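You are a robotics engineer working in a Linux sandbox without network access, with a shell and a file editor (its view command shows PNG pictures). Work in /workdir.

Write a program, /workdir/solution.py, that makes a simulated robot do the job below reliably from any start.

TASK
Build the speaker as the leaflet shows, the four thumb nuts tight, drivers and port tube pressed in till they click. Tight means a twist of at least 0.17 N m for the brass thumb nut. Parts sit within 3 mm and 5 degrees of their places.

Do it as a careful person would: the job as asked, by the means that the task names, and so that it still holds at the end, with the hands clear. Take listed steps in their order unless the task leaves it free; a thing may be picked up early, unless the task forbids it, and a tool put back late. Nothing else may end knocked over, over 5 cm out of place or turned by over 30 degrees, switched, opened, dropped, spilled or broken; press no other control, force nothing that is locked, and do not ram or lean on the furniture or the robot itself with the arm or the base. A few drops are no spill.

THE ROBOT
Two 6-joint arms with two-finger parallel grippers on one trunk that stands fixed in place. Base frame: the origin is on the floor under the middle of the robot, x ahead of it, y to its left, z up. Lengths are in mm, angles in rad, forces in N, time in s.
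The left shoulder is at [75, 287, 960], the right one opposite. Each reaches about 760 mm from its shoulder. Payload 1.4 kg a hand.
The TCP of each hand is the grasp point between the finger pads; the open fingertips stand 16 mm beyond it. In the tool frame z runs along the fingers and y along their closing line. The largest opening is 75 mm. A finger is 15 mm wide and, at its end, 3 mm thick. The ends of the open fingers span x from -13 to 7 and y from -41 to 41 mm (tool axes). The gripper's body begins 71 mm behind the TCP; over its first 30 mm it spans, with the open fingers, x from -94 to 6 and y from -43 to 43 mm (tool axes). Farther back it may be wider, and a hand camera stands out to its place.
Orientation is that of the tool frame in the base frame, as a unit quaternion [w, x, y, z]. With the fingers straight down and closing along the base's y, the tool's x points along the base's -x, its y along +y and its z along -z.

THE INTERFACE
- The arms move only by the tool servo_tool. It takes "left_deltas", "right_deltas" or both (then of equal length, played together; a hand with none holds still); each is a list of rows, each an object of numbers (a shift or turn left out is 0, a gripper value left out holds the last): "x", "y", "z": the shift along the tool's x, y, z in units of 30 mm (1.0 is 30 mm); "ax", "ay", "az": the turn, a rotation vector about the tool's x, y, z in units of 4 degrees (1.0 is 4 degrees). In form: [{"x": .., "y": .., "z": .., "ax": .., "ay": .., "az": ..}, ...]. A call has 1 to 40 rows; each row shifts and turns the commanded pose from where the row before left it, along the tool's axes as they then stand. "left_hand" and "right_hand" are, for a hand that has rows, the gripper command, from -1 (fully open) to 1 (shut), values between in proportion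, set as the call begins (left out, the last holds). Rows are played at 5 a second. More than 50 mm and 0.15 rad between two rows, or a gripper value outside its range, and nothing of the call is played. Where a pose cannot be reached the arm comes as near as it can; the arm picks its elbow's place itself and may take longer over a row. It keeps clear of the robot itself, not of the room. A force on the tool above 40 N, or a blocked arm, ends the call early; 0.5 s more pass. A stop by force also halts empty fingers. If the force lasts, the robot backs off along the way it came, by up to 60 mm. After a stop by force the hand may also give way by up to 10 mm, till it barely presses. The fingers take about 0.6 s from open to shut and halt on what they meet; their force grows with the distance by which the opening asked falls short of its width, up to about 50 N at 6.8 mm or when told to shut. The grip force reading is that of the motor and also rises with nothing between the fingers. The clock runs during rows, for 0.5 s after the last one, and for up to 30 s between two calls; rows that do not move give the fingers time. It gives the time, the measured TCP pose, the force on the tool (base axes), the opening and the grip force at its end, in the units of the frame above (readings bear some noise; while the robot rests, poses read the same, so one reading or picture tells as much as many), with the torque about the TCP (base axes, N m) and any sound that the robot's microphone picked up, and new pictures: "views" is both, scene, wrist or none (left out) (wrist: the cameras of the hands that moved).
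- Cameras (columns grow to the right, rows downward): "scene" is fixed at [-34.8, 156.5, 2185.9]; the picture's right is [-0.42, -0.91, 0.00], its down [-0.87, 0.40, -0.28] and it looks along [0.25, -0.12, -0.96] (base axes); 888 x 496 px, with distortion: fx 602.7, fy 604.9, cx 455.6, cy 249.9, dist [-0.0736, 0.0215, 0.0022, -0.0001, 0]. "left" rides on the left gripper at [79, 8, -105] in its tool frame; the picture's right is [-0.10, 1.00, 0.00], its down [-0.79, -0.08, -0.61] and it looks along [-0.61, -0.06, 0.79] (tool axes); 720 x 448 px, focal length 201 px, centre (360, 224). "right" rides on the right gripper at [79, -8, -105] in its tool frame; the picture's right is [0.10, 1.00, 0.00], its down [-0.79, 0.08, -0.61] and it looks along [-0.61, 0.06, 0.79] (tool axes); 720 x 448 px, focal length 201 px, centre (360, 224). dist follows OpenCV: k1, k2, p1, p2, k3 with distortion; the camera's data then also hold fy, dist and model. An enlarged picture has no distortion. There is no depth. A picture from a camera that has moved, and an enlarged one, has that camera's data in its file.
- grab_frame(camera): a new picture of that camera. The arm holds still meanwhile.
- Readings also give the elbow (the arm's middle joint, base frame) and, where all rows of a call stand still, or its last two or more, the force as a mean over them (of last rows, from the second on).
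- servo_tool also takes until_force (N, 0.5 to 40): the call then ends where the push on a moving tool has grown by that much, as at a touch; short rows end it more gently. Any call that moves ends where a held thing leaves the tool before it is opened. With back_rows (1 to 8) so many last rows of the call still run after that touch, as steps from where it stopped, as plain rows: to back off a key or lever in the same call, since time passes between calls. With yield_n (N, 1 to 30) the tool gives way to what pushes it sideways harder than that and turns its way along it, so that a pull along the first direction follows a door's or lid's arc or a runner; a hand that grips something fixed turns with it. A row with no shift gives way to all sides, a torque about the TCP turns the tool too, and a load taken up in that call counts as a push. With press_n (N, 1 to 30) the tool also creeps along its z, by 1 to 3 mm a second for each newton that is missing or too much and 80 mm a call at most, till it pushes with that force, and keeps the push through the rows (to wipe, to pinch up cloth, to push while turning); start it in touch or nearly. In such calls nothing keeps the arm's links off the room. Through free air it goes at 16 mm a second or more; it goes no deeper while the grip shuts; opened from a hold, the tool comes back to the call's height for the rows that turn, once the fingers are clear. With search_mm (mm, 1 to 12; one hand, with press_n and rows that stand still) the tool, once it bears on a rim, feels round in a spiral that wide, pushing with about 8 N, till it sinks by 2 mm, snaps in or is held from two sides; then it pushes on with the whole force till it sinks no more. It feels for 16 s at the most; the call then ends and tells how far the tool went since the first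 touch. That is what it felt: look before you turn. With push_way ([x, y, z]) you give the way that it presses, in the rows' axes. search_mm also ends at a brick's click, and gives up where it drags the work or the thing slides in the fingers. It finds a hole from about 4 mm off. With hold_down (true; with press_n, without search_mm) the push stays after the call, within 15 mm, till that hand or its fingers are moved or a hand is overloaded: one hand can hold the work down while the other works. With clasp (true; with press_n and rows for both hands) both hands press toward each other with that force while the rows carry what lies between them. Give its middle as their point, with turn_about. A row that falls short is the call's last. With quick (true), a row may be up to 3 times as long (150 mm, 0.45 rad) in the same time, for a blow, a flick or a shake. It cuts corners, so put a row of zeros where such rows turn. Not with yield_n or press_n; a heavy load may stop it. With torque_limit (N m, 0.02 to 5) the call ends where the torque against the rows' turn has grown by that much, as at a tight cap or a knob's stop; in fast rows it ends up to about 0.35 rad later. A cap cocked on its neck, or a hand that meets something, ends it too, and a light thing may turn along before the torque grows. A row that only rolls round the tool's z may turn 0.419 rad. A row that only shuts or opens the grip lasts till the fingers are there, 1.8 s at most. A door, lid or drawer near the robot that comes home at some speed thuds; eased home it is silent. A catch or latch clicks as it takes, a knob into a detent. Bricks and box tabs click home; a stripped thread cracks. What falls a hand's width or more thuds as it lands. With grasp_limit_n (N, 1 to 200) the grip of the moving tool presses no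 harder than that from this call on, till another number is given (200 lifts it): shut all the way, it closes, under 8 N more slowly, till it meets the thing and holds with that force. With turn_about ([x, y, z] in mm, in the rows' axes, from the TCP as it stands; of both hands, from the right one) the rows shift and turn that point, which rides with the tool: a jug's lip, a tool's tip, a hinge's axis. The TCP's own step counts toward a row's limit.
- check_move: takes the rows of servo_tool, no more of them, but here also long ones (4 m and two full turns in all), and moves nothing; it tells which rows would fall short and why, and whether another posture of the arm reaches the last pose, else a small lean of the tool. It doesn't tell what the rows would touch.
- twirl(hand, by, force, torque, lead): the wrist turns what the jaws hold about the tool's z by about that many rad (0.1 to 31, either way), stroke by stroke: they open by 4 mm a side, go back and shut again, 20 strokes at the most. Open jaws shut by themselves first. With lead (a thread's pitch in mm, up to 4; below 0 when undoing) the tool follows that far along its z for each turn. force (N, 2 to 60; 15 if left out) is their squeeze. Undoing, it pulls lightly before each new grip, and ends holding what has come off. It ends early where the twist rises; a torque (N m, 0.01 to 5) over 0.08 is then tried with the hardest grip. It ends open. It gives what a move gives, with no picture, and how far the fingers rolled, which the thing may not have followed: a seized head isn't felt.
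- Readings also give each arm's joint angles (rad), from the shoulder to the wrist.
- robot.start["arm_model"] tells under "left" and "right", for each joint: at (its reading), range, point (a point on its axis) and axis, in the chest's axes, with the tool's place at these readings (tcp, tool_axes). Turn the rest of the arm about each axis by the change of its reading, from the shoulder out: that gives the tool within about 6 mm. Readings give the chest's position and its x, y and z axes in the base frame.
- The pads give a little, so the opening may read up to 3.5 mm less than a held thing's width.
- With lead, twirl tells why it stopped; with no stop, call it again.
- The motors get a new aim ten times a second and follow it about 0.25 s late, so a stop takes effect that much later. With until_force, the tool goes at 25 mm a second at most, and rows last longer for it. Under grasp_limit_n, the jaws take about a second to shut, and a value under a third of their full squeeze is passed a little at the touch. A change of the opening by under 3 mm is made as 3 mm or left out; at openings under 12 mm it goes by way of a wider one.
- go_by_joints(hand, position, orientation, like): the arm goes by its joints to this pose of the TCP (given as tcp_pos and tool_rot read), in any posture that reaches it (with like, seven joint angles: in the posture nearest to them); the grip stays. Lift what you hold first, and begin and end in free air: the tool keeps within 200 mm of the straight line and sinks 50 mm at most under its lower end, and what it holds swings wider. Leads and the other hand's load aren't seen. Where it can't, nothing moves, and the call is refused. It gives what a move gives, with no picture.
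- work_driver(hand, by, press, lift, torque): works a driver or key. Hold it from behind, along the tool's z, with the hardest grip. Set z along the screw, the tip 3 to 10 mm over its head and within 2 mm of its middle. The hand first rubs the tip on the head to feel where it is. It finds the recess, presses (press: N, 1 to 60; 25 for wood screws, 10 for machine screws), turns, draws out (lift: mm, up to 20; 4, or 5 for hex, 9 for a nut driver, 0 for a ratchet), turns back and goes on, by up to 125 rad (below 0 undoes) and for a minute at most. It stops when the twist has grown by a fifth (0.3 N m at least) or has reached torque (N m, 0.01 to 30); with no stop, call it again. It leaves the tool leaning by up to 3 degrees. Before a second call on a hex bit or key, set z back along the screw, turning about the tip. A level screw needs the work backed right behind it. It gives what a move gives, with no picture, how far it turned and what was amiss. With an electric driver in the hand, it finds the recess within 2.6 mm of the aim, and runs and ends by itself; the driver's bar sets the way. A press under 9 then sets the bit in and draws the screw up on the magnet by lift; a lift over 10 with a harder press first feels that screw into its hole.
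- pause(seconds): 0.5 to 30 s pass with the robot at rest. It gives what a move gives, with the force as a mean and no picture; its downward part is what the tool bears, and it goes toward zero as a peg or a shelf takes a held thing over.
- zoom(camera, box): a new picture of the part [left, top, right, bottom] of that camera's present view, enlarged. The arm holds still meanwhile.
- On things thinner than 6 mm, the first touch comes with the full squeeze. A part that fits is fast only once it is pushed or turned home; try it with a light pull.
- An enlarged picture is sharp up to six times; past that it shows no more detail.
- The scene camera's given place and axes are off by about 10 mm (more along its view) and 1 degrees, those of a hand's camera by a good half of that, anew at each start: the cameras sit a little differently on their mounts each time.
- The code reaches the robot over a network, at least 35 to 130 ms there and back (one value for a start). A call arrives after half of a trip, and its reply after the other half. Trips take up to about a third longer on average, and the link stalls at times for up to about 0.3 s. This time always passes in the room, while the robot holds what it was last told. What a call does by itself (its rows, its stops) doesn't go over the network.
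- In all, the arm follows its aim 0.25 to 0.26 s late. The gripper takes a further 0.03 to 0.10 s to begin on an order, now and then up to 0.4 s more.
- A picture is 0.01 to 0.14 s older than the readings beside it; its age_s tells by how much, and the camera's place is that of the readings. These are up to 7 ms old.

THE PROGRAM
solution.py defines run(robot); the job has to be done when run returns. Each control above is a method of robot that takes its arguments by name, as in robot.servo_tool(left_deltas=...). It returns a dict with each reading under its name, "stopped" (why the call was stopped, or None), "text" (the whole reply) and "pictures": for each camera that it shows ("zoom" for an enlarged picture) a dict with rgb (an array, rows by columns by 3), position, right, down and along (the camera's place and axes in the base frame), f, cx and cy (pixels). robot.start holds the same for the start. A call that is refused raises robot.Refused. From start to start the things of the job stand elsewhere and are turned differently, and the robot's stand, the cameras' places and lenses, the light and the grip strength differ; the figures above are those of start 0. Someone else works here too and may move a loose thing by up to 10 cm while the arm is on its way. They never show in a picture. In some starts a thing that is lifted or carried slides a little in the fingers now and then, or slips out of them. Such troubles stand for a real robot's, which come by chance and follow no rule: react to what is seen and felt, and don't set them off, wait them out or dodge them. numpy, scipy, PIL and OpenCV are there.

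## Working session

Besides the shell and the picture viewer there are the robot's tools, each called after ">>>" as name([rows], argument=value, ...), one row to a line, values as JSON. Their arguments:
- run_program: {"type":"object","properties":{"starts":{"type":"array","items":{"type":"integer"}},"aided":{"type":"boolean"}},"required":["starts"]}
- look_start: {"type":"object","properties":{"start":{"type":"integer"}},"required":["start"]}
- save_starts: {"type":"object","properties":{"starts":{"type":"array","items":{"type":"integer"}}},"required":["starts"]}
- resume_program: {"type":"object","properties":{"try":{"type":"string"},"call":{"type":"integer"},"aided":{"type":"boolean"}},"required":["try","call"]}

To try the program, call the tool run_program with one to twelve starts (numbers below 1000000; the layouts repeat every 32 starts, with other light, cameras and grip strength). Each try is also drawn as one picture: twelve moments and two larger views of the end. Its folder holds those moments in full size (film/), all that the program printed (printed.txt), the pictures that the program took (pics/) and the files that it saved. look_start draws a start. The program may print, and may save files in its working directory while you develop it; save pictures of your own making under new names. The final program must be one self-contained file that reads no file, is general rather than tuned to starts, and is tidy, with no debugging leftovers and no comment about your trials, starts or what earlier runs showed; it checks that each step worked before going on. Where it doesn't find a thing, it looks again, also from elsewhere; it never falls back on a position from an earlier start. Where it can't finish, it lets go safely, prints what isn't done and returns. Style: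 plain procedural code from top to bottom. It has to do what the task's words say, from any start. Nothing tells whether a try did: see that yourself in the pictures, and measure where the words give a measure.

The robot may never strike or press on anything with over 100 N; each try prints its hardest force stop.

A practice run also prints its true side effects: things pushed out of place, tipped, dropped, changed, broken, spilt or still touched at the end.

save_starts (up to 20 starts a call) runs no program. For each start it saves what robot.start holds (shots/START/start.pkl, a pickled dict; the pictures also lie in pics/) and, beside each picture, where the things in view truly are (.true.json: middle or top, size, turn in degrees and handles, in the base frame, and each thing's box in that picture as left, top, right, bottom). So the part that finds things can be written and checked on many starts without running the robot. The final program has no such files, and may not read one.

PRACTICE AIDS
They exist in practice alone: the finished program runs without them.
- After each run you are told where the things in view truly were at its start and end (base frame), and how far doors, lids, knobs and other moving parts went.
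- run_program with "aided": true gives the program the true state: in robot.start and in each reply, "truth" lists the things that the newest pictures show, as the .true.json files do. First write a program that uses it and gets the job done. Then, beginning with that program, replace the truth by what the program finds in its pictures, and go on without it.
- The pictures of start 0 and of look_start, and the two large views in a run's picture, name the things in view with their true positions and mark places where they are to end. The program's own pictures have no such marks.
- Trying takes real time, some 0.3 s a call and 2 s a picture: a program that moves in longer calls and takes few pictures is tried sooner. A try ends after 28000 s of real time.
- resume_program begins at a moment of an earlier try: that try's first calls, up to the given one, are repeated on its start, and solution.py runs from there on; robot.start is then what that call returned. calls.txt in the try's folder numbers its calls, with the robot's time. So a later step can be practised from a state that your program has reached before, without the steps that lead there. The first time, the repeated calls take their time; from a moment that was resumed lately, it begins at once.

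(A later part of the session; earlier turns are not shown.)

```bash
cd /workdir; cat dev/rp.py | head -80; cat dev/pad2.py; cat dev/harness.py
```

```text
import pickle,glob,cv2,numpy as np
import lib
from lib import *
np.set_printoptions(precision=2, suppress=True, linewidth=220)
KINDS={k.name:k for k in list(vars(lib).values()) if isinstance(k,Record) and hasattr(k,'solids')}
_L={}
def log(run):
    if run not in _L:
        d=f'/workdir/runs/{run}'; L=pickle.load(open(d+'/log.pkl','rb'))
        files=sorted((f for f in glob.glob(d+'/pics/*.png') if not f.split('/')[-1].startswith('000')),key=lambda f:int(f.split('/')[-1].split('_')[0]))
        E=[(i,e) for i,e in enumerate(L) if e['name']!='start' and e['pics']]
        files=(files[:-1] if run.startswith('038') else files)[-len(E):] if E else []
        for (i,e),f in zip(E,files): e['file']=f; e['i']=i
        _L[run]=L,[e for i,e in E]
    return _L[run]
def picture(e):
    p=dict(list(e['pics'].values())[0]); p['rgb']=cv2.imread(e['file'])[:,:,::-1].copy(); return p
def thaw(d):
    cell.lost={}; cell.bad_grasps=[]; d=pickle.loads(d); vars(cell).update(d); cell.lost=dict(cell.lost); cell.things=[Record(**{'inspected':False,**t,'kind':KINDS[t['kind']]}) for t in d['things']]
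    cell.boards=[t for t in cell.things if t.kind is BOARD]; cell.cabinet=([t for t in cell.things if t.kind is CABINET]+[None])[0]
    if 'wall' not in d and cell.boards: cell.wall=cell.boards[1].pose[1,3]+968
    cell.lost={k:v if v.ndim==2 else shift(*v) for k,v in cell.lost.items()}
    cell.held=cell.things[d['heldi']] if d['heldi'] is not None else None
def restore(run,i): thaw(open(f'/workdir/runs/{run}/cp_%03d.pkl'%i,'rb').read())
def make_view(h,p,w):
    real=lib.call; lib.call=lambda *a,**k:{'pictures':{'zoom':p}}
    v=take_view(h,(0,0,1,1)); lib.call=real
    if h!='scene': v.hand,v.opening,v.told=h,w,v.pose; locate_view(v)
    return v
def replay(run,i,world=True):
    """the view of call i, with the world as it was then"""
    e=log(run)[0][i]; h=e['kw']['camera']
    if world: thaw(e['world'])
    if h=='scene': return make_view(h,picture(e),0)
    v=make_view(h,picture(e),e['state'][h+'_width']); v.tool=v.pose@inv(true_mount(h,cell.flaws[h]))
    if world and cell.held: cell.held.pose=v.tool@cell.in_hand
    return v
def draw(view,things,im=None,col=(0,255,0),rad=14,hide=False):
    if im is None:
        im=np.ascontiguousarray((np.exp(view.log)-12).clip(0,255).astype('uint8')[:,:,::-1])
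        cv2.drawContours(im,cv2.findContours(view.free,cv2.RETR_LIST,cv2.CHAIN_APPROX_NONE)[0],-1,(160,60,0),1)
    for t in things:
        if t.kind.edges is None: continue
        for name,ed in visible_edges(view,t.kind,t.pose,screens(t) if hide else []):
            for q in to_pixels(view,apply(t.pose,ed[:,:3])): cv2.circle(im,(int((q[0]-.5)*16),int((q[1]-.5)*16)),rad,col,-1,cv2.LINE_AA,4)
    return im
def sheet(ims,cols=2,scale=1,name='a.png'):
    ims=[cv2.resize(i,None,fx=scale,fy=scale,interpolation=cv2.INTER_AREA) for i in ims]
    while len(ims)%cols: ims.append(ims[0]*0)
    cv2.imwrite(name,np.vstack([np.hstack(ims[i:i+cols]) for i in range(0,len(ims),cols)]))
def show(p): return '(%.1f %.1f %.1f y%.1f t%.1f)'%(*p[:3,3],heading(p),np.degrees(np.arccos(np.clip(abs(p[2,2]),-1,1))))
def diff(a,b):
    t=twist_between(a,b); return '[%.1f %.1f %.1f|%.1f %.1f %.1f]'%(*t[:3],*np.degrees(t[3:]))
def views(run,*calls,cols=2,scale=1):
    ims=[]
    for i in calls:
        v=replay(run,i); im=draw(v,[t for t in cell.things if t.kind is not BOARD],hide=True); cv2.putText(im,str(i),(5,20),0,0.6,(255,255,0),2); ims.append(im)
    sheet(ims,cols,scale)
def calls(run,a,b):
    L=log(run)[0]
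    for i in range(a,b+1):
        e=L[i]; s=e['state']
        if e['name']!='servo_tool': print(i,e['name']); continue
        h='left' if 'left_deltas' in e['kw'] else 'right'; cell.readings=s; cell.flaws=e['flaws']
        print(i,'%.1f'%s['time_s'],h[0],len(e['kw'][h+'_deltas']),show(tool(h)),'w',s[h+'_width'],'F',*np.round(s[h+'_force']),'T',*s[h+'_wrist_torque'],'STOP' if e['r']['stopped'] else '')
from rp import *
import sys,re,os
out=[]
for R in sys.argv[1:]:
  for d in sorted(glob.glob(f'/workdir/runs/{R}*')):
    run=os.path.basename(d); L,E=log(run)
    N=open(d+'/note.txt').read().split('\n')
    cps=[(int(re.search(r'#(\d+)',l).group(1)),l) for l in N if 'CHECKPOINT fill' in l]
    b=[i for i,l in cps if 'brace' in l]; f=[i for i,l in cps if 'baffle' in l]; p=[i for i,l in cps if 'pad' in l]
    if not b or not f or not L[-1]['r'].get('truth'): continue
    T=L[-1]['r']['truth']; cab=[t for t in T if t['name']=='speaker cabinet'][0]
    # average truth over all the moments after both pads are placed
    tru={0:set(),1:set()}
    for e in L[b[0]:]:
        T=e['r'].get('truth') or []; cab=[t for t in T if t['name']=='speaker cabinet']
        if not cab: continue
        cab=cab[0]; a=np.radians(cab['yaw']); Rm=np.array([[np.cos(a),np.sin(a)],[-np.sin(a),np.cos(a)]])
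        for t in T:
            if t['name'].endswith('damping pad'):
                q=Rm@(np.array(t['centre'][:2])-cab['centre'][:2])-(8,0); k=int(q[0]>-20); tru[k].add(tuple(np.round(q-([-94,50][k],0),1)))
    tru={k:np.mean(list(v),0) for k,v in tru.items()}
    # confirm calls
    conf={}
    for l in N:
        m=re.search(r'#(\d+)\s+refit damping pad',l)
        if m and int(m.group(1))<=b[0]:
            i=int(m.group(1)); thaw(L[i]['world'])
            if cell.held is None:
                for t in parts(PAD):
                    if t.place is None:
                        q=(inv(cell.cabinet.pose)@t.pose)[:3,3]
                        if abs(q[1])<0.01 and abs(q[2]+49.4)<0.01: conf[int(q[0]>-20)]=i
    for k,i in conf.items():
        for e in E:
            if e['i']<i or e['i']>f[0] or e['kw']['camera']=='scene': continue
            v=replay(run,e['i'])
            if v.f<250: continue
            pads=[t for t in parts(PAD) if abs((inv(cell.cabinet.pose)@t.pose)[0,3]-[-94,50][k])<0.1 and t is not cell.held]
            if not pads: continue
            t=pads[0]; place=inv(cell.cabinet.pose)@t.pose
            if not in_sight(v,to_pixels(v,t.pose[:3,3]+(0,0,20))): continue
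            if e['i']>i:
                c=refit([v],cell.cabinet,3,[3,3,1.5,.4,.4,1.5])
                if c.share<0.5 or c.count<100: continue
                put_speaker(c.pose); t.pose=cell.cabinet.pose@place
            s=refit([v],t,3,[3,3,.3,.3,.3,3])
            if s.share<0.45: continue
            q=(inv(cell.cabinet.pose)@s.pose)[:3,3]-place[:3,3]; eye=apply(inv(t.pose),v.pose[:3,3]); eye=apply(inv(cell.cabinet.pose),v.pose[:3,3])-place[:3,3]
            out.append((run,k,e['i']==i,*q[:2],*tru[k],s.share,s.count,*eye,v.f))
            print(run,k,e['i'],'C' if e['i']==i else ' ',np.round(q[:2],1),np.round(tru[k],1),'%.2f %d'%(s.share,s.count),np.round(eye),'f%d'%v.f,flush=True)
pickle.dump(out,open('/tmp/pad2.pkl','wb'))


# ======== dev harness (not in the final program)
import pickle, sys, time, traceback, io
np.set_printoptions(precision=2, suppress=True, linewidth=200)
LIMIT=3000; LOG=[]; NOTE=open('note.txt','w'); T0=time.time()
def note(*a): _print('%.0f #%d'%(cell.readings['time_s'],len(LOG)-1),*a,file=NOTE,flush=True)
_print=print
def print(*a):
    note('PRINT',*a)
    if str(a[0]).startswith(('The','Not','Giv')): _print(str(a[0])[:70])
_call=call
def call(name, **kw):
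    if time.time()-T0>LIMIT: raise RuntimeError('dev limit')
    r=_call(name,**kw)
    LOG.append(dict(name=name,kw=kw,r={k:v for k,v in r.items() if k!='pictures'},state={k:v for k,v in cell.readings.items() if k not in('pictures','truth','arm_model')},
        pics={c:{k:v for k,v in p.items() if k!='rgb'} for c,p in (r.get('pictures') or {}).items()},flaws={h:f.copy() for h,f in cell.flaws.items()},
        world=freeze() if name=='zoom' else None))
    if r.get('stopped'): note('STOP',name,r['stopped'])
    if 'leant' in str(r.get('text')): note('PRINT','LEANT')
    if r.get('heard'): note('HEARD',r['heard'])
    return r
def dev_start(robot):
    r=robot.start
    LOG.append(dict(name='start',kw=None,r={k:v for k,v in r.items() if k!='pictures'},state={k:v for k,v in r.items() if k!='pictures'},pics={c:{k:v for k,v in p.items() if k!='rgb'} for c,p in (r.get('pictures') or {}).items()}))
def dev_save(): pickle.dump(LOG,open('log.pkl','wb'))
def show(p): return '(%.1f %.1f %.1f y%.1f t%.1f)'%(*p[:3,3],heading(p),np.degrees(np.arccos(np.clip(abs(p[2,2]),-1,1))))
def diff(a,b):
    t=twist_between(a,b); return '[%.1f %.1f %.1f|%.1f %.1f %.1f]'%(*t[:3],*np.degrees(t[3:]))
def dev_draw(view,things,tag):
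    im=np.ascontiguousarray((np.exp(view.log)-12).clip(0,255).astype('uint8')[:,:,::-1])
    cv2.drawContours(im,cv2.findContours(view.free,cv2.RETR_LIST,cv2.CHAIN_APPROX_NONE)[0],-1,(160,60,0),1)
    for t,pose in things:
        for name,ed in visible_edges(view,t.kind,pose,screens(t)):
            for q in to_pixels(view,apply(pose,ed[:,:3])): cv2.circle(im,(int((q[0]-.5)*16),int((q[1]-.5)*16)),16,(0,255,0),-1,cv2.LINE_AA,4)
    cv2.putText(im,'%d %s'%(len(LOG)-1,tag),(5,20),0,0.6,(255,255,0),2); cv2.imwrite('ov_%03d.jpg'%(len(LOG)-1),im)
_refit,_snap=refit,snap
def snap(*a,**k):
    cell.view=_snap(*a,**k); return cell.view
def refit(views,thing,*a,**k):
    f=_refit(views,thing,*a,**k)
    if len(views)==1 and views[0] is getattr(cell,'view',None) and (views[0].f>250 or f.count<0.6*f.shown or gap(f.pose,thing.pose)[0]>3):
        note('  refit',thing.kind.name,'%.2f n%d'%(f.share,f.count),diff(thing.pose,f.pose)); dev_draw(views[0],[(thing,f.pose)],'%.2f'%f.share)
    return f
_off=off_place
def off_place(h,place):
    r=_off(h,place)
    if getattr(cell,'noted',None)==len(LOG): return r
    cell.noted=len(LOG); note('  off',diff(place,inv(cell.cabinet.pose)@tool(h)@cell.in_hand),'F',np.round(cell.readings[h+'_force']),'w',width(h)); return r
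def status(h,goal=None,tag=''):
    r=cell.readings; note(tag,'F',np.round(r[h+'_force'],1),'T',np.round(r[h+'_wrist_torque'],2),'w',r[h+'_width'],'g',r[h+'_grasp_force'],diff(goal,tool(h)) if goal is not None else '')
KINDS={k.name:k for k in list(globals().values()) if isinstance(k,Record) and hasattr(k,'solids')}
def freeze():
    d={k:v for k,v in vars(cell).items() if k not in ('robot','things','boards','cabinet','held','view','lenses','readings','last_seen','overview')}
    d['lenses']={h:{k:v for k,v in l.items() if k!='rgb'} for h,l in cell.lenses.items()}
    d['readings']={k:v for k,v in cell.readings.items() if k not in('pictures','truth','arm_model','text')}
    d['things']=[{**vars(t),'kind':t.kind.name} for t in cell.things]; d['heldi']=cell.things.index(cell.held) if cell.held else None
    return pickle.dumps(d)
def checkpoint(tag):
    open('cp_%03d.pkl'%(len(LOG)-1),'wb').write(freeze()); note('CHECKPOINT',tag,'real %d cpu %d'%(time.time()-T0,time.process_time()))
def restore(robot,d):
    cell.bad_grasps=[]; vars(cell).update(d); cell.scene_size=(888,496); cell.lost=cell.lost if isinstance(cell.lost,dict) else dict(cell.lost); cell.robot=robot; cell.things=[Record(**{'inspected':False,**t,'kind':KINDS[t['kind']]}) for t in d['things']]
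    cell.boards=[t for t in cell.things if t.kind is BOARD]; cell.cabinet=[t for t in cell.things if t.kind is CABINET][0]
    cell.wall=cell.boards[1].pose[1,3]+968; cell.lost={k:v if v.ndim==2 else shift(*v) for k,v in cell.lost.items()}
    cell.held=cell.things[d['heldi']] if d['heldi'] is not None else None
def _trace(name,before=None,after=None):
    fn=globals()[name]
    def g(*a,**k):
        if before: before(*a,**k)
        r=fn(*a,**k)
        if after: after(r,*a,**k)
        return r
    globals()[name]=g
def _things(*a):
    for t in cell.things[1:]: note('   ',t.kind.name,show(shift(*middle(t)-t.pose[:3,3])@t.pose),'' if t.place is None else 'placed')
_trace('survey',after=_things)
_trace('look_again',lambda *a:note('LOOK AGAIN'))
def _truth(kind):
    return ['%d %d %d y%d t%d'%(*t['centre'],t['yaw'],t['tilt']) for t in LOG[-1]['r'].get('truth') or [] if t['name'].endswith(kind.name)]
_trace('changed_places',after=lambda r,k:note('CHANGED',k.name,[show(shift(*apply(p,k.middle))) for p in r[:4]],'TRUE',_truth(k),'cab',_truth(CABINET),show(shift(*middle(cell.cabinet)))))
_trace('look_round',lambda h,a=0:note('LOOK ROUND',h,a))
_trace('feel_stud',after=lambda r,h,s,p:note('FELT',diff(p,r)))
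_trace('servo',after=lambda r,h,a,*b,**k:sys._getframe(2).f_code.co_name=='bear_down' and note('  press 0','F%.0f'%cell.readings[h+'_force'][2],'Tx %.2f'%(cell.readings[h+'_wrist_torque']@tool(h)[:3,0])))
_trace('get_clear',lambda:status(cell.active,tag='GET CLEAR'))
_trace('bring_cabinet',lambda:checkpoint('cabinet'))
_trace('fill',lambda s,p:checkpoint('fill '+s.kind.name))
_trace('tighten',lambda n:checkpoint('tighten'),lambda r,n:note('tight',r))
_trace('press_home',lambda n:checkpoint('press '+n.kind.name),lambda r,n:note('pressed',r))
_trace('take',lambda t,p,*a:note('TAKE',t.kind.name,show(t.pose),p.hand,'span',p.span,show(t.pose@p.relabel@p.grasp),'merit %.2f'%p.merit,'final' if p.final else 'stop',show(p.goal)),
       lambda r,t,p,*a:status(p.hand,tag='  taken') if r else note('REPLAN'))
_trace('push',lambda *a,**k:k.get('pace')==2.5 and note('PECK'))
_trace('inspect',lambda t:note('INSPECT',t.kind.name,show(shift(*middle(t)))),lambda r,t:note('  inspected',r,show(shift(*middle(t)-t.pose[:3,3])@t.pose),'up %.2f'%t.pose[2,2],'TRUE',_truth(t.kind)))
_trace('forget',lambda t:note('FORGET',t.kind.name,show(t.pose)))
_trace('set_down',lambda h,p:note('SET DOWN',show(p)))
_trace('let_go',lambda h,*a:status(h,tag='  let go'))
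_survey=survey
def dev_resume(robot):
    import base64; restore(robot,pickle.loads(base64.b64decode(RESUME))); LOG.extend([LOG[0]]*RESUME_AT)
def judge(robot):
    truth=call('zoom',camera='scene',box=[0,0,888,496]).get('truth')
    if not truth: return
    cab=[t for t in truth if t['name']=='speaker cabinet'][0]
    origin=shift(*cab['centre'])@spin('z',cab['yaw'])@shift(*-CABINET.middle); out=[]
    for kind,step in STEPS.items():
        found=[t for t in truth if t['name'].endswith(kind.name)]
        for place in step.places:
            at=apply(place,kind.middle)-(0,0,5.5*(kind is NUT))
            offs=[(apply(inv(origin),np.array(t['centre']))-at,t) for t in found]
            d,t=min(offs,key=lambda o:np.linalg.norm(o[0])) if offs else (np.ones(3)*99,None)
            turn=(t['yaw']-cab['yaw']-heading(place)+90)%180-90 if t and kind.symmetry is not ROUND else 0
            tilt=min(t['tilt'],180-t['tilt']) if t else 0
            if np.linalg.norm(d)>2.2 or abs(d[2]-0.4)>0.9 or abs(turn)>2.5 or tilt>1: out.append('%s %s y%d t%d'%(kind.name,np.round(d,1),turn,tilt))
    note('JUDGE',out); _print('JUDGE',out)
_run=run
def run(robot):
    dev_start(robot)
    if 'RESUME' in globals(): globals().update(start_up=dev_resume,survey=lambda:None)
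    try: _run(robot); judge(robot)
    except Exception: _print(traceback.format_exc()[-300:]); note(traceback.format_exc())
    finally: dev_save(); _print('t %d real %d from %s'%(cell.readings['time_s'],time.time()-T0,time.strftime('%H:%M',time.gmtime(T0))))
```

```bash
cd /workdir; cat src/d_kinds.py src/g_survey.py
```

```text
# ---------------------------------------------------------------- the things of the job

def define(name, solids, edges, spills=np.zeros((0, 4, 4)), floor=None, **more):
    """A kind of thing, in its own frame.

    edges(eye, up)  the edge points to look for, by shade
    colour          the shade by which it stands out from afar, and at what height
    rests, spills   the ways in which it lies at first, and after a fall
    stages          the ways in which it can be set down
    floor           the half sizes and the height of a surface on which other things may lie
    """
    points = skin(solids, 7.0)
    centre = (points.min(0) + points.max(0)) / 2
    size = np.linalg.norm(points - centre, axis=1).max()
    return Record(name=name, solids=solids, planes=planes_of(solids), edges=edges, points=points, middle=centre, size=size,
                  spills=spills, floor=floor, **more)


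def middle(thing):
    return apply(thing.pose, thing.kind.middle)


def turns(count):
    return spin('z', np.arange(count) * 360 / count)


def resting(solids, *ways, axis='y', sector=360):
    """Poses on a plane at height 0. A way of resting is a tilt about the axis, and the number of headings to try in the sector."""
    poses = [np.zeros((0, 4, 4))]
    for tilt, headings in ways:
        tipped = apply(spin(axis, tilt), np.vstack(solids))
        centre = (tipped.min(0) + tipped.max(0)) / 2
        poses.append(product(spin('z', np.arange(headings) * sector / headings), shift(-centre[0], -centre[1], -tipped[:, 2].min()), spin(axis, tilt)))
    return np.vstack(poses)


def pinches(span, depth, lines, leans=np.arange(-21, 43, 7)):
    """Grips that close to a span along the y of each line, with the fingertips that deep past it."""
    return span, product(lines, spin('y', 180 - leans), shift(z=depth - 16))


def mirrored(solid, *signs):
    return [solid * (x, y, 1) for x, y in signs]


ENDS, SIDES, CORNERS = [(1, 1), (-1, 1)], [(1, 1), (1, -1)], [(1, 1), (-1, -1), (1, -1), (-1, 1)]
EITHER_WAY = spin('z', [0, -5, 5, 180, 175, 185])
UNIQUE, BOX, ROUND, ALL_ROUND = turns(1), product(turns(2), spin('x', [0, 180])), turns(24), np.arange(-180, 180, 7.5)
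BOARD_TOP, RIM = TABLE + 8, TABLE + 85

# A parts board has its origin on its green surface.
BOARD_RIM = mirrored(block(-160, 160, 134, 140, -8, 4), *SIDES) + mirrored(block(154, 160, -140, 140, -8, 4), *ENDS)


def board_edges(eye, up):
    inner = np.vstack([rectangle(154, 134, z, 5.0) for z in (0, 4)])
    faces_eye = np.cross(inner[:, 3:], eye - inner[:, :3])[:, 2] > 0
    return [('green', inner[faces_eye == (inner[:, 2] == 0)]), ('wood', outline(block(-160, 160, -140, 140, -8, 4), eye, 5.0))]


BOARD = define('parts board', BOARD_RIM + [block(-160, 160, -140, 140, -8, 0)], board_edges, symmetry=UNIQUE, floor=(160, 140, 0))

# The cabinet has its origin in the middle of its rim; x runs from the terminals to the port.
STUDS, STUD_TOP = [(124 * x, 40 * y) for x, y in CORNERS], 24.0
SLOT = -2.0
RIBS = [block(x - 1.4, x + 1.4, -29, 29, -70, -60) for x in (-112, -76, 32, 68)]
SLOT_POSTS = [post + (SLOT, 0, 0) for post in mirrored(block(5.25, 11.2, 36, 43, -70, -4), *CORNERS)]
RED_TERMINAL = block(-156, -140, 5, 19, -58, -44)
CABINET_SOLIDS = (mirrored(block(-140, 140, 43, 55, -85, 0), *SIDES) + mirrored(block(128, 140, -55, 55, -85, 0), *ENDS)
                  + mirrored(block(114, 128, 30, 43, -70, 0), *CORNERS) + SLOT_POSTS + RIBS + mirrored(RED_TERMINAL, *SIDES)
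                  + [block(x - 3, x + 3, y - 3, y + 3, 0, STUD_TOP) for x, y in STUDS] + [block(-140, 140, -55, 55, -85, -70)])


def cabinet_edges(eye, up):
    half = [(114, -43), (114, -30), (128, -30), (128, 30), (114, 30), (114, 43)]
    inner = loop([(x * side, y * side, 0) for side in (1, -1) for x, y in half], 4.0)
    faces_eye = np.cross(inner[:, 3:], eye - inner[:, :3])[:, 2] > 8
    light = [inner[faces_eye & (np.abs(inner[:, 0] - SLOT) > 14)] - (0, 0, 69.5, 0, 0, 0)]
    for x in (rib[:, 0].mean() for rib in RIBS):
        side = np.sign(eye[0] - x)
        if abs(eye[0] - x) > 35:
            face = loop([(x + 1.35 * side, y * side, z) for y, z in ((-28, -60.3), (28, -60.3), (28, -69.5), (-28, -69.5))])
            light.append(face[face[:, 5] == 0])
    tops = np.vstack([rectangle(2.95, 3.5, 0, 2.0) + (*post[:, :2].mean(0), -4, 0, 0, 0) for post in SLOT_POSTS])
    light.append(tops[np.abs(tops[:, 1]) < 42.5])
    return [('wood', rectangle(140, 55, 0, 4.0)), ('wood', flip(inner)), ('light', np.vstack(light)), ('red', outline(RED_TERMINAL, eye, 3.0))]


CABINET = define('cabinet', CABINET_SOLIDS, cabinet_edges, colour=('wood', 81), rests=product(EITHER_WAY, shift(z=85)), symmetry=UNIQUE, floor=(136, 51, -70),
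                 grips=[pinches(19, 14, product(shift(SLOT, 0, -14), turns(2), shift(y=45.5), turns(2), shift(4)))], stages=product(turns(24), shift(z=85)))

# The crossover has its origin on top of its plate.
CROSSOVER_SOLIDS = [drum(11.9, 0, 25.8), block(-27, 27, -26, 26, -2, 0), drum(5.25, 0, 15, -17.8, 17.1), block(12, 24, -23.2, -15.4, 0, 8)]


def crossover_edges(eye, up):
    holes = np.vstack([flip(ring(2.6, 0, 19 * side, 18 * side, 12)) for side in (1, -1)])
    return [('orange', joint_outline(CROSSOVER, eye)), ('orange', holes), ('lemon', outline(CROSSOVER_SOLIDS[2], eye)),
            ('white', outline(CROSSOVER_SOLIDS[3][1::2], eye))]


CROSSOVER = define('crossover', CROSSOVER_SOLIDS, crossover_edges, colour=('orange', 24), rests=product(turns(24), shift(z=6)), symmetry=UNIQUE,
                   grips=[pinches(24, 4, product(shift(z=17), turns(2), spin('z', np.arange(-90, 11, 10))))], stages=product(turns(12), shift(z=6)),
                   spills=product(turns(24), shift(z=12), np.vstack([spin(axis, [-20, 20]) for axis in 'xy'])))

PAD_SOLID = rounded(15, 27, 20, 4)


def pad_edges(eye, up):
    axis = np.argmax(np.abs(up))
    top = PAD_SOLID[PAD_SOLID[:, axis] * np.sign(up[axis]) > PAD_SOLID[:, axis].max() - 1.8]
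    return [('grey', outline(PAD_SOLID, eye)), ('light', outline(top, eye, 3.0))]


PAD = define('damping pad', [PAD_SOLID], pad_edges, colour=('light', 36), rests=resting([PAD_SOLID], (0, 12), sector=180), symmetry=BOX,
             spills=np.vstack([resting([PAD_SOLID], (90, 12), axis=axis, sector=180) for axis in 'xy'] + [resting([PAD_SOLID], (28, 24), (55, 24))]),
             stages=np.vstack([resting([PAD_SOLID], (0, 6), sector=180)] + [resting([PAD_SOLID], (18, 8), (90, 5), axis=axis) for axis in 'xy']),
             grips=[pinches(30, 4, product(shift(0, [-14, 0, 14], 15), spin('z', 90))), pinches(54, 4, shift(z=16)),
                    pinches(54, -2, UNIQUE, ALL_ROUND), pinches(30, -8, spin('z', 90), np.arange(37.5, 143, 7.5)),
                    pinches(40, 4, product(shift(10), spin('y', 90), spin('z', 90)))])

BRACE_SOLID = rounded(42, 4.5, 34, 1.2)


def brace_edges(eye, up):
    side = np.sign(eye[1])
    window = ring(20, 4.5) @ np.kron(np.eye(2), spin('x', -90 * side)[:3, :3]).T
    ends = [edges[np.abs(edges[:, 4]) > 0.9] for edges in (outline(BRACE_SOLID, eye, 0.5), rectangle(41.65, 3.5, 33.65, 0.5))]
    return [('timber', np.vstack([outline(BRACE_SOLID, eye, 3.0), *ends, flip(window) if abs(eye[1]) > 25 else window[:0]]))]


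def window_pinches(span, turn, out, leans):
    """Grips for a brace that lies flat, with one finger in its window."""
    line = spin('y', turn) @ shift(out) @ spin('x', -90) @ spin('z', 90)
    return span, np.vstack([pinches(span, 3.5 - lean / 10, product(line, turns(2), shift(3 - lean / 5.5)), np.array([lean]))[1] for lean in leans])


BRACE_HOLDER = shift(-30, 85) @ spin('z', 90)
BRACE = define('window brace', [BRACE_SOLID], brace_edges, colour=('wood', 64), rests=resting([BRACE_SOLID], (0, 12), sector=180), symmetry=BOX,
               spills=product(turns(24)[:12], shift(z=[5, 22]), np.vstack([UNIQUE, *(spin(axis, [-38, -18, 18, 38]) for axis in 'xy')]), spin('x', 90)),
               stages=resting([BRACE_SOLID], (0, 9), (90, 6), axis='x', sector=180),
               grips=[pinches(9, 7, shift(3, 0, 26)), window_pinches(24, 0, 30, (0, 20, 40, 45, 50)), window_pinches(16, 90, 26, (0, 20))])

# The baffle has its origin on its white top face.
WOOFER_HOLES, TWEETER_HOLE, PORT_HOLE = (-82.0, 32.0), -25.0, 92.4
BAFFLE_SOLID = rounded(140, 55, 6, 2.5) - (0, 0, 6)
BAFFLE_HOLES = np.vstack([ring(24.4, 0, x) for x in WOOFER_HOLES] + [ring(16.5, 0, TWEETER_HOLE, 0, 36), ring(15.4, 0, PORT_HOLE, 0, 36)]
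                         + [ring(3.3, 0, x, y, 12) for x, y in STUDS])


def baffle_edges(eye, up):
    return [('white', rectangle(139.2, 54.2, -0.3, 4.0)), ('white', flip(BAFFLE_HOLES))]


BAFFLE = define('baffle', [BAFFLE_SOLID], baffle_edges, colour=('white', 22), rests=product(EITHER_WAY, shift(z=26)), symmetry=UNIQUE, floor=(140, 55, 0),
                grips=[pinches(17, 4, product(shift(-0.5, 0, -6.5), spin('z', [90, -90])))], stages=product(turns(24), shift(z=12)),
                spills=product(EITHER_WAY, shift(z=[12, 50, 95]), spin('y', [-15, 0, 15])))

# The round parts have their origin in the middle of their top face.
NUT_SOLIDS = [lathe((11.2, 0), (11.95, -0.75), (11.95, -9.2), (11.2, -10)), drum(7, -15, -10)]
WOOFER_SOLIDS = [lathe((28, 0), (29, -1), (29, -9)), lathe((23.5, -9), (23.5, -14), (16, -30)), lathe((17, -30), (17, -40), (16, -41))]
TWEETER_SOLIDS = [lathe((20.3, 0), (21, -0.7), (21, -8.8)), drum(15.5, -27, -9)]
TUBE_SOLIDS = [lathe((17.9, 0), (18.9, -1), (18.9, -9.1)), lathe((14.25, -9), (14.25, -52.7), (12.9, -54))]


def nut_edges(eye, up):
    return [('brass', joint_outline(NUT, eye, 1.5)), ('light', np.vstack([flip(ring(3.3, 0, count=16)), ring(3.3, -15, count=16)]))]


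def woofer_edges(eye, up):
    cone = ring(19.2, -2.5)
    cone[:, :3] += (eye - cone[:, :3]) * 2.5 / max(eye[2] + 2.5, 20)
    inner = ('yellow', cone) if eye[2] > 20 else ('dark', flip(ring(23.5, -9.6)))
    return [('dark', outline(WOOFER_SOLIDS[0], eye)), ('dark', outline(WOOFER_SOLIDS[2], eye)), inner]


def tweeter_edges(eye, up):
    magnet = outline(TWEETER_SOLIDS[1], eye, 1.5)
    return [('dark', outline(TWEETER_SOLIDS[0], eye, 1.5)), ('metal', magnet if up[2] < 0.7 else magnet[:0])]


def tube_edges(eye, up):
    return [('red', joint_outline(TUBE, eye, 1.5))]


def round_kind(name, solids, edges, colour, depth, foot, rests, lying):
    """A round part is held by its widest ring, that far below its top face; upside down, by its foot (a width and a depth)."""
    leans = np.arange(-135, 136, 7.5)
    grips = [pinches(2 * solids[0][:, 0].max(), 4, shift(z=-depth), leans), pinches(foot[0], 4, shift(z=-foot[1]), 180 + leans[11:-11])]
    return define(name, solids, edges, colour=colour, symmetry=ROUND, grips=grips, rests=resting(solids, (0, 1), *rests),
                  spills=resting(solids, (180, 1), (155, 8), (lying, 16), (lying - 22, 12), (20, 8)), stages=resting(solids, (0, 1), (lying, 12), (105, 8), (180, 1)))


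NUT = round_kind('thumb nut', NUT_SOLIDS, nut_edges, ('yellow', 11), 5, (23.9, 8.5), [(32, 8), (90, 12), (180, 1)], 90)
NUT.stages = np.vstack([NUT.stages, resting(NUT_SOLIDS, (20, 8))])
NUT.grips.append(pinches(23.9, 2, shift(z=-3), np.array([44, 50])))
WOOFER = round_kind('woofer', WOOFER_SOLIDS, woofer_edges, ('yellow', 37), 3, (34, 36), [], 69)
TWEETER = round_kind('tweeter', TWEETER_SOLIDS, tweeter_edges, ('dark', 23), 3, (31, 21), [], 72)
TUBE = round_kind('port tube', TUBE_SOLIDS, tube_edges, ('red', 22), 4, (28.5, 46), [(85, 24), (180, 1)], 85)
for short, length in ((NUT, 15), (TUBE, 54)):
    short.grips.append(pinches(length, 4, shift(z=-length / 2) @ spin('x', [90, -90]), np.array([-5, 0, 5])))

# What stands round the job: the robot's chest, and the leaflet, whose origin is in the middle of its foot.
CHEST = define('chest', [block(60, 165, -430, 430, TABLE, 900)], None)
SHEET = apply(spin('y', 27), block(0, 2, -210, 210, 0, 297))
LEAFLET = define('leaflet', [block(x, 150, -212, 212, 0, 2 * x + 20) for x in range(0, 130, 10)], lambda eye, up: [('white', outline(SHEET, eye, 6.0))])
LEAFLET.planes = planes_of([SHEET])


def leaflet_step(kind, places, engages, within, lead=6.0, wiggle=0.0, rests=0.0, gape=10.0, force=200, slack=4.0):
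    """A step of the leaflet. The places are in the cabinet's frame. On its way down the part engages between two heights over its
    place, lined up within so many mm, led that far beyond and wiggled by so many degrees. It is let go at the height where it
    rests, the jaws parting by the gape, and must then be seen within the slack."""
    return Record(kind=kind, places=places, engages=engages, within=within, lead=lead, wiggle=wiggle, rests=rests, gape=gape, force=force, slack=slack)


STEPS = {step.kind: step for step in [
    leaflet_step(CROSSOVER, [shift(-45, 0, -67.5)], (13, 13), 0.8, gape=8),
    leaflet_step(PAD, [shift(x, 0, -49.4) for x in (-94, 50)], (9.5, 9.5), 1.0, rests=3.5, gape=4, force=8, slack=2.0),
    leaflet_step(BRACE, [shift(SLOT, 0, -36) @ spin('z', 90)], (70, 66), 0.7, wiggle=2.9),
    leaflet_step(BAFFLE, [shift(z=12)], (24, 24), 1.0, gape=8, wiggle=1.0),
    leaflet_step(NUT, [shift(x, y, 32.5) for x, y in STUDS], (6.5, 6.5), 0.9, slack=8),
    leaflet_step(WOOFER, [shift(x, 0, 21) for x in WOOFER_HOLES], (32, 8), 1.3, lead=13, rests=3, gape=8, slack=9),
    leaflet_step(TWEETER, [shift(TWEETER_HOLE, 0, 21)], (18, 16), 1.0, rests=3, gape=8, slack=8),
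    leaflet_step(TUBE, [shift(PORT_HOLE, 0, 21)], (45, 42), 1.2, rests=3, gape=8, slack=9)]}


# ---------------------------------------------------------------- finding things

# Viewpoints of the right hand (x, y, z, yaw, tilt); the left hand's are their mirror images.
VIEWPOINTS = [(300, -230, 1005, 0, 8), (330, -60, 990, -20, 5), (440, -130, 975, 85, 12), (490, -200, 945, 0, 15),
              (430, -260, 965, -75, 8), (400, -350, 965, 25, 15)]
FINGERTIPS = np.array([6.0, 0.0, 16.0])


def snap(hand, box=(0, 0, *PICTURE)):
    view = take_view(hand, box)
    view.hand, view.opening, view.told = hand, width(hand), view.pose
    locate_view(view)
    return view


def overview():
    """A picture from the fixed camera, with the hands out of the way."""
    park(cell.active)
    return take_view('scene', (0, 0, *cell.scene_size))


def new_thing(kind, pose):
    """A thing gets a place, which is its pose in the cabinet's frame, once it is part of the speaker."""
    thing = Record(kind=kind, pose=pose, place=None, inspected=False, done=False)
    cell.things.append(thing)
    return thing


def screens(*left_out):
    """The things that may hide another."""
    return [thing for thing in cell.things if thing not in left_out and thing.kind not in (BOARD, CHEST)]


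def find_fingertips(view):
    """Where the middle between the fingertips lies in the camera's frame."""
    view = Record(**{**vars(view), 'pose': cell.mounts[view.hand], 'free': np.ones_like(view.free)})
    tips = define('fingertips', [block(-9, 0, -9, 9, 90, 99)], lambda eye, up: [('dark', fingertip_edges(view.opening))])
    guesses = search([view], tips, [shift(*view.pose[:3, 2] * depth) for depth in range(-24, 25, 4)], 14)
< truncated lines 266-331 >
...] * FEET[view.hand][1, 3] > 0) & (yellow > -0.2)
    patch = np.float32(usable & (green > np.percentile(green[usable], 95) - 0.17))
    cover = cv2.blur(patch, (67, 20), borderType=cv2.BORDER_CONSTANT)
    score = cover - np.pad(cover, ((20, 0), (0, 0)))[:-20] + 0.5 * np.pad(cover, ((0, 15), (0, 0)))[15:]
    return shift(*grid[np.unravel_index(score.argmax(), score.shape)] + (114, 0, 0))


def support(points, others=()):
    """The height of the surface under these points: the table, a board, or the floor of one of the other things."""
    height = np.full(np.shape(points)[:-1], TABLE)
    for thing in (*cell.boards, *others):
        if thing.kind.floor:
            over = (np.abs(apply(inv(thing.pose), points)[..., :2]) < thing.kind.floor[:2]).all(-1)
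            height = np.where(over, np.maximum(height, thing.pose[2, 3] + thing.kind.floor[2]), height)
    return height


def fallen(kind):
    """Whether a part of this kind has been missed, so that it may lie anywhere and anyhow."""
    return kind.name in cell.lost


def last_seen(kind):
    return cell.lost.get(kind.name, cell.boards[kind.symmetry is ROUND].pose)


def plan_view(views, grid, colour):
    """The shade that most views show at these places."""
    plans = []
    for view in views:
        pixels = to_pixels(view, grid)
        steep = unit(view.pose[:3, 3] - grid)[..., 2] > 110 / view.f
        plan = np.ma.masked_array(lookup(shade(view, colour), pixels)[..., 0], ~(in_sight(view, pixels) & on_table(grid) & steep))
        plans.append(plan - np.ma.median(plan))
    return np.float32(np.ma.median(np.ma.stack(plans), 0).filled(0))


def on_table(points):
    right = cell.boards[1].pose[:3, 3]
    return ((points[..., :2] > (cell.table_front + 10, right[1] - 250)) & (points[..., :2] < (right[0] + 280, cell.wall - 110))).all(-1)


def patches(plan, grid, kind, free, least):
    """The free places at which a plan view shows a patch of this kind's size, the clearest first."""
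    half = int(kind.size / 4) + 6
    headings = np.arange(0, 180, 7.5) if kind.size > 100 else np.zeros(1)
    scores = []
    for turn in headings:
        outer = apply(spin('z', turn) @ kind.rests[0], kind.points) if kind.size > 100 else ring(0.5 * kind.size + 3, 0)
        inner = cv2.fillConvexPoly(np.zeros((2 * half + 1,) * 2, 'float32'), cv2.convexHull(np.int32(outer[:, 1::-1] / 4 + half + 0.5)), 1)
        around = cv2.dilate(inner, np.ones((11, 11))) - cv2.dilate(inner, np.ones((3, 3)))
        scores.append(cv2.filter2D(plan, -1, inner / inner.sum() - around / around.sum(), borderType=cv2.BORDER_CONSTANT))
    score, turn = np.max(scores, 0) * free, headings[np.argmax(scores, 0)]
    peaks = (score == ndimage.maximum_filter(score, half)) & (score > least)
    order = np.argsort(-score[peaks])[:12]
    return list(shift(*grid[peaks][order].T) @ spin('z', turn[peaks][order]))


def ground(kind):
    """A grid on the surfaces on which a thing of this kind may lie, and which of its places are free."""
    grid = table_grid(support(table_grid(0), screens() if fallen(kind) else ()))
    heights = height_map(standing(), 0 if fallen(kind) else 4)[tuple((grid[..., :2] - MAP_CORNER).astype(int).transpose(2, 0, 1))]
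    return grid, on_table(grid) & (heights < grid[..., 2] + 13)


def contrast(views, grid):
    """How much these places differ from their surroundings, in any way."""
    plans = [plan_view(views, grid, colour) * weight for colour, weight in (('green', 2), ('wood', 1), ('light', 1))]
    return np.minimum(sum(np.abs(plan - ndimage.median_filter(plan, 31)) for plan in plans), 1)


def likely_places(views, kind, near, radius):
    """Places that show this kind's colour; after a fall, also places that stand out in any way."""
    grid, free = ground(kind)
    free &= np.linalg.norm(grid[..., :2] - near[:2], axis=-1) < radius
    colour, height = kind.colour
    top = grid + height * UP
    places = patches(np.maximum(plan_view(views, top, colour), -0.25), top, kind, free, 0)
    return places + (patches(contrast(views, grid + 16 * UP), grid + 16 * UP, kind, free, 0) if fallen(kind) else [])


def changed_places(kind):
    """Poses for a thing of this kind at the places where something has appeared since the last overview."""
    view, before = overview(), cell.overview.smooth
    offsets = [board.pose - refit([view], board, 60, [60, 60, 1, 0.1, 0.1, 2]).pose for board in cell.boards]
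    view.pose[:3, 3] += np.mean(offsets, 0)[:3, 3]
    change = cv2.GaussianBlur(view.smooth - before * np.median(view.smooth / before, (0, 1)), (0, 0), 1)
    change = np.abs(change).max(-1) / (view.smooth + before + 100).mean(-1)
    grid, free = ground(kind)
    plan = np.minimum(12 * lookup(change, to_pixels(view, grid + 16 * UP)), contrast([view], grid + 16 * UP))
    return [place @ kind.rests[0] for place in patches(plan, grid, kind, free, 0.12)]


def best_views(views, point, count):
    usable = [view for view in views if in_sight(view, to_pixels(view, point + block(-12, 12, -12, 12, 0, 0))).all()
              and unhidden(point[None], view.pose[:3, 3], screens())[0]]
    return sorted(usable, key=lambda view: np.linalg.norm((view.pose[:3, 3] - point) * (1.5, 1.5, 1)) / view.f)[:count]


def evidence(found):
    """The edge points that were found, less those that were not."""
    return 2 * found.count - found.shown


def recognise(views, kind, place, span, others):
    """The best fit of a kind of thing, resting in any of its ways near a place."""
    floor = shift(z=support(place[:3, 3], others if fallen(kind) else ()) - place[2, 3]) @ place
    guesses = search(views, kind, floor @ kind.rests, span, others, 4) + search(views, kind, floor @ kind.rests[:1], span, others, 1)
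    guesses += search(views, kind, floor @ kind.spills, span, others, 8) if fallen(kind) else []
    fits = [fit(views, kind, guess, guess, [15, 15, 5, 8, 8, 15], others) for guess in guesses]
    return max(fits, key=evidence if fallen(kind) else lambda found: found.share + 0.04 * (found.pose[2, 2] > 0.98))


def refit(views, thing, span, spread, axes=np.eye(3)):
    """The best fit of a thing near where it is thought to be."""
    others = screens(thing)
    turn = [0] if thing.kind.symmetry is ROUND or span < 4 else [-spread[5] / 2, 0, spread[5] / 2]
    guesses = [thing.pose, *search(views, thing.kind, thing.pose @ spin('z', turn), span, others, 1)]
    fits = [fit(views, thing.kind, guess, thing.pose, spread, others, axes=axes) for guess in guesses]
    return max(fits, key=lambda found: found.count)


def find(views, kind, near, radius):
    """The poses in which the views show a thing of this kind that is not known yet, the likeliest first."""
    heights, ranked = height_map(standing(), 0), []
    for place in likely_places(views, kind, near, radius):
        close = best_views(views, place[:3, 3], 3)
        found = close and recognise(close, kind, place, min(0.4 * kind.size + 4, 24), screens())
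        if not found or found.share < (0.42 if kind is CABINET else 0.5 if fallen(kind) else 0.58):
            continue
        if np.median(headroom(heights, shift(*apply(found.pose, kind.points).T), np.zeros((1, 3)))) >= 0:
            weight = found.count / (1 + np.linalg.norm(found.pose[:2, 3] - near[:2]) / 300) if fallen(kind) else 1
            ranked.append((weight * found.share ** 2, found.pose))
            if found.share > 0.7 and not fallen(kind):
                break
    return [pose for _, pose in sorted(ranked, key=lambda entry: -entry[0])]


def sight_all(views, things, span, tilt):
    return [seen for view in views for thing in things if (seen := sight(view, thing, span, tilt))]


def find_leaflet(views):
    """The leaflet stands behind the boards."""
    behind = np.mean([board.pose[0, 3] for board in cell.boards]) + 205
    near = best_views(views, np.array([behind + 20, 50, TABLE + 40]), 5)
    guesses = product(shift(behind, np.arange(-200, 301, 100), TABLE), spin('z', [-8, -4, 0, 4, 8]))
    fits = [fit(near, LEAFLET, guess, guess, [40, 40, 3, 1, 1, 8], screens(), (20, 12, 8, 5, 3, 2))
            for guess in search(near, LEAFLET, guesses, 60, screens(), 4)]
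    return max(fits, key=lambda found: found.count)


def learn_arms(views):
    """Find the boards, the cabinet and the baffle, and calibrate both arms on them. The boards tell where the table ends."""
    own = {hand: [view for view in views if view.hand == hand] for hand in HANDS}
    cell.boards = [new_thing(BOARD, guess_board(own[hand][0])) for hand in HANDS]
    sightings = []
    for number, pair in enumerate(zip(*own.values())):
        for view, board in zip(pair, cell.boards):
            sightings += sight_all([view], [board], 36 if number else 60, 3 if number else 6)
        calibrate(sightings, views)
    for hand, board in zip(HANDS, cell.boards[::-1]):
        sightings += sight_all(own[hand][:2], [board], 60, 3)
    calibrate(sightings, views)
    left, right = (board.pose[:3, 3] for board in cell.boards)
    cell.table_front, cell.wall = min(left[0], right[0]) - 205, right[1] + 968
    for kind, near, z in ((CABINET, (left + right) / 2, RIM), (BAFFLE, left, BOARD_TOP + 26)):
        poses = find(views, kind, near, 260)
        if not poses:
            raise Trouble(f'the {kind.name} was not found')
        new_thing(kind, level(poses[0], z))
    for span in (20, 8):
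        sightings = sight_all(views, cell.things[-4:], span, 1)
        calibrate(sightings, views)
    cell.cabinet, cell.speaker_known = cell.things[-2], True
    cell.cabinet.place = np.eye(4)


def look_round(hand, aside):
    """Take wide pictures of the table from all of a hand's viewpoints, shifted that far toward the middle."""
    side = -np.sign(FEET[hand][1, 3])
    views = []
    for x, y, z, yaw, tilt in VIEWPOINTS:
        travel(hand, stance(x - aside / 2, side * (y + aside), z, side * yaw, tilt), 0 if hand in cell.fingertips else None)
        if hand not in cell.fingertips:
            cell.fingertips[hand], _ = find_fingertips(snap(hand, (270, 160, 450, 272)))
            cell.flaws[hand][15:18] = FINGERTIPS - apply(cell.mounts[hand], cell.fingertips[hand])
            grip(hand, 0)
        views.append(snap(hand))
    return views


def parts(kind):
    return [thing for thing in cell.things if thing.kind is kind]


def loose(kind):
    return [thing for thing in parts(kind) if thing.place is None]


def missing():
    return [kind for kind, step in STEPS.items() for _ in range(len(step.places) - len(parts(kind)))]


def forget(thing):
    cell.things.remove(thing)
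    cell.lost[thing.kind.name] = level(shift(*middle(thing) - thing.pose[:3, 3]) @ thing.pose, TABLE)


def landmark():
    """The part of the speaker that shows best where it stands."""
    return next((thing for thing in parts(BAFFLE) if thing.place is not None), cell.cabinet)


def put_speaker(pose):
    """Note the pose of the speaker's landmark, and so of all its parts."""
    origin = pose @ inv(landmark().place)
    for thing in cell.things:
        if thing.place is not None:
            thing.pose = origin @ thing.place


def level_speaker():
    """Drop the slight lean that close looks have added up to."""
    mark = landmark()
    put_speaker(level(mark.pose, support(mark.pose[:3, 3]) + RIM - TABLE + mark.place[2, 3]))


def views_of(views, thing):
    top = apply(thing.pose, thing.kind.points)[:, 2].max()
    return best_views(views, np.r_[middle(thing)[:2], top + 2], 3)


def find_speaker(views):
    """Look for the speaker where it stood, then all round there. Tells whether it was found."""
    mark = landmark()
    close = views_of(views, mark)
    others = [thing for thing in screens() if thing.place is None]
    for turns, span in (([0], 12), (np.arange(-90, 91, 6), 110)):
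        guesses = search(close, mark.kind, mark.pose @ spin('z', turns), span, others, 6) if close else []
        for guess in guesses:
            found = fit(close, mark.kind, guess, guess, [15, 15, 2, 0.5, 0.5, 8], others, (14, 8, 5, 3, 2))
            if found.share > 0.55:
                put_speaker(found.pose)
                return True
    return False


def take_stock(views):
    """Follow the loose parts, and forget those that are not where they were."""
    for thing in [thing for kind in STEPS for thing in loose(kind)]:
        close = [view for view in views_of(views, thing) if np.linalg.norm(view.pose[:3, 3] - middle(thing)) < 330]
        if close:
            found = refit(close, thing, 12, [8, 8, 1, 1, 1, 6])
            if found.shown > 30 and found.count < 0.4 * found.shown:
                forget(thing)
            elif found.share > 0.55 and gap(found.pose, thing.pose)[0] > 3:
                thing.pose = found.pose


def rounds(near):
    """The order in which to look round for something near a point: the hand, and how far aside."""
    hands = sorted(HANDS, key=lambda hand: np.linalg.norm(FEET[hand][:3, 3] - near))
    return [(hand, aside) for aside in (30, -25) for hand in hands]


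def look_again():
    """See where the speaker and the loose parts are, from more and more places until the speaker is found."""
    views = [snap(cell.active)]
    for hand, aside in [(None, 0), *rounds(middle(cell.cabinet))]:
        views += look_round(hand, aside) if hand else []
        cell.speaker_known = find_speaker(views) or cell.speaker_known
        if cell.speaker_known:
            return take_stock(views)
    raise Trouble('the speaker was not found')


def start_up(robot):
    cell.robot, cell.readings, cell.sounds = robot, dict(robot.start), ''
    cell.lenses, cell.scene_size = robot.start['pictures'], robot.start['pictures']['scene']['rgb'].shape[1::-1]
    cell.mounts = {hand: inv(read_tool(hand)) @ camera_of(cell.lenses[hand]) for hand in HANDS}
    cell.flaws = {hand: FLAWS_USUAL.copy() for hand in HANDS}
    cell.aims = {hand: read_tool(hand) for hand in HANDS}
    cell.lags = {hand: np.zeros(6) for hand in HANDS}
    cell.things, cell.fingertips, cell.held, cell.active, cell.bad_grasps, cell.lost = [], {}, None, 'right', [], {}
    new_thing(CHEST, np.eye(4))


def find_everything(views):
    learn_arms(views)
    new_thing(LEAFLET, find_leaflet(views).pose)
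    holder = cell.boards[0].pose @ BRACE_HOLDER
    found = recognise(best_views(views, holder[:3, 3], 3), BRACE, holder, 15, screens())
    if found.share > 0.55:
        new_thing(BRACE, found.pose)
    for kind in missing():
        for pose in find(views, kind, last_seen(kind)[:3, 3], 340)[:1]:
            new_thing(kind, pose)
    cell.overview = overview()


def survey():
    for aside in (0, 30, -25):
        try:
            find_everything(look_round('left', aside) + look_round('right', aside))
            break
        except SETBACKS as trouble:
            print(f'{trouble}; looking again')
            del cell.things[1:]
    else:
        raise Defeat('the work place was not recognised')
```

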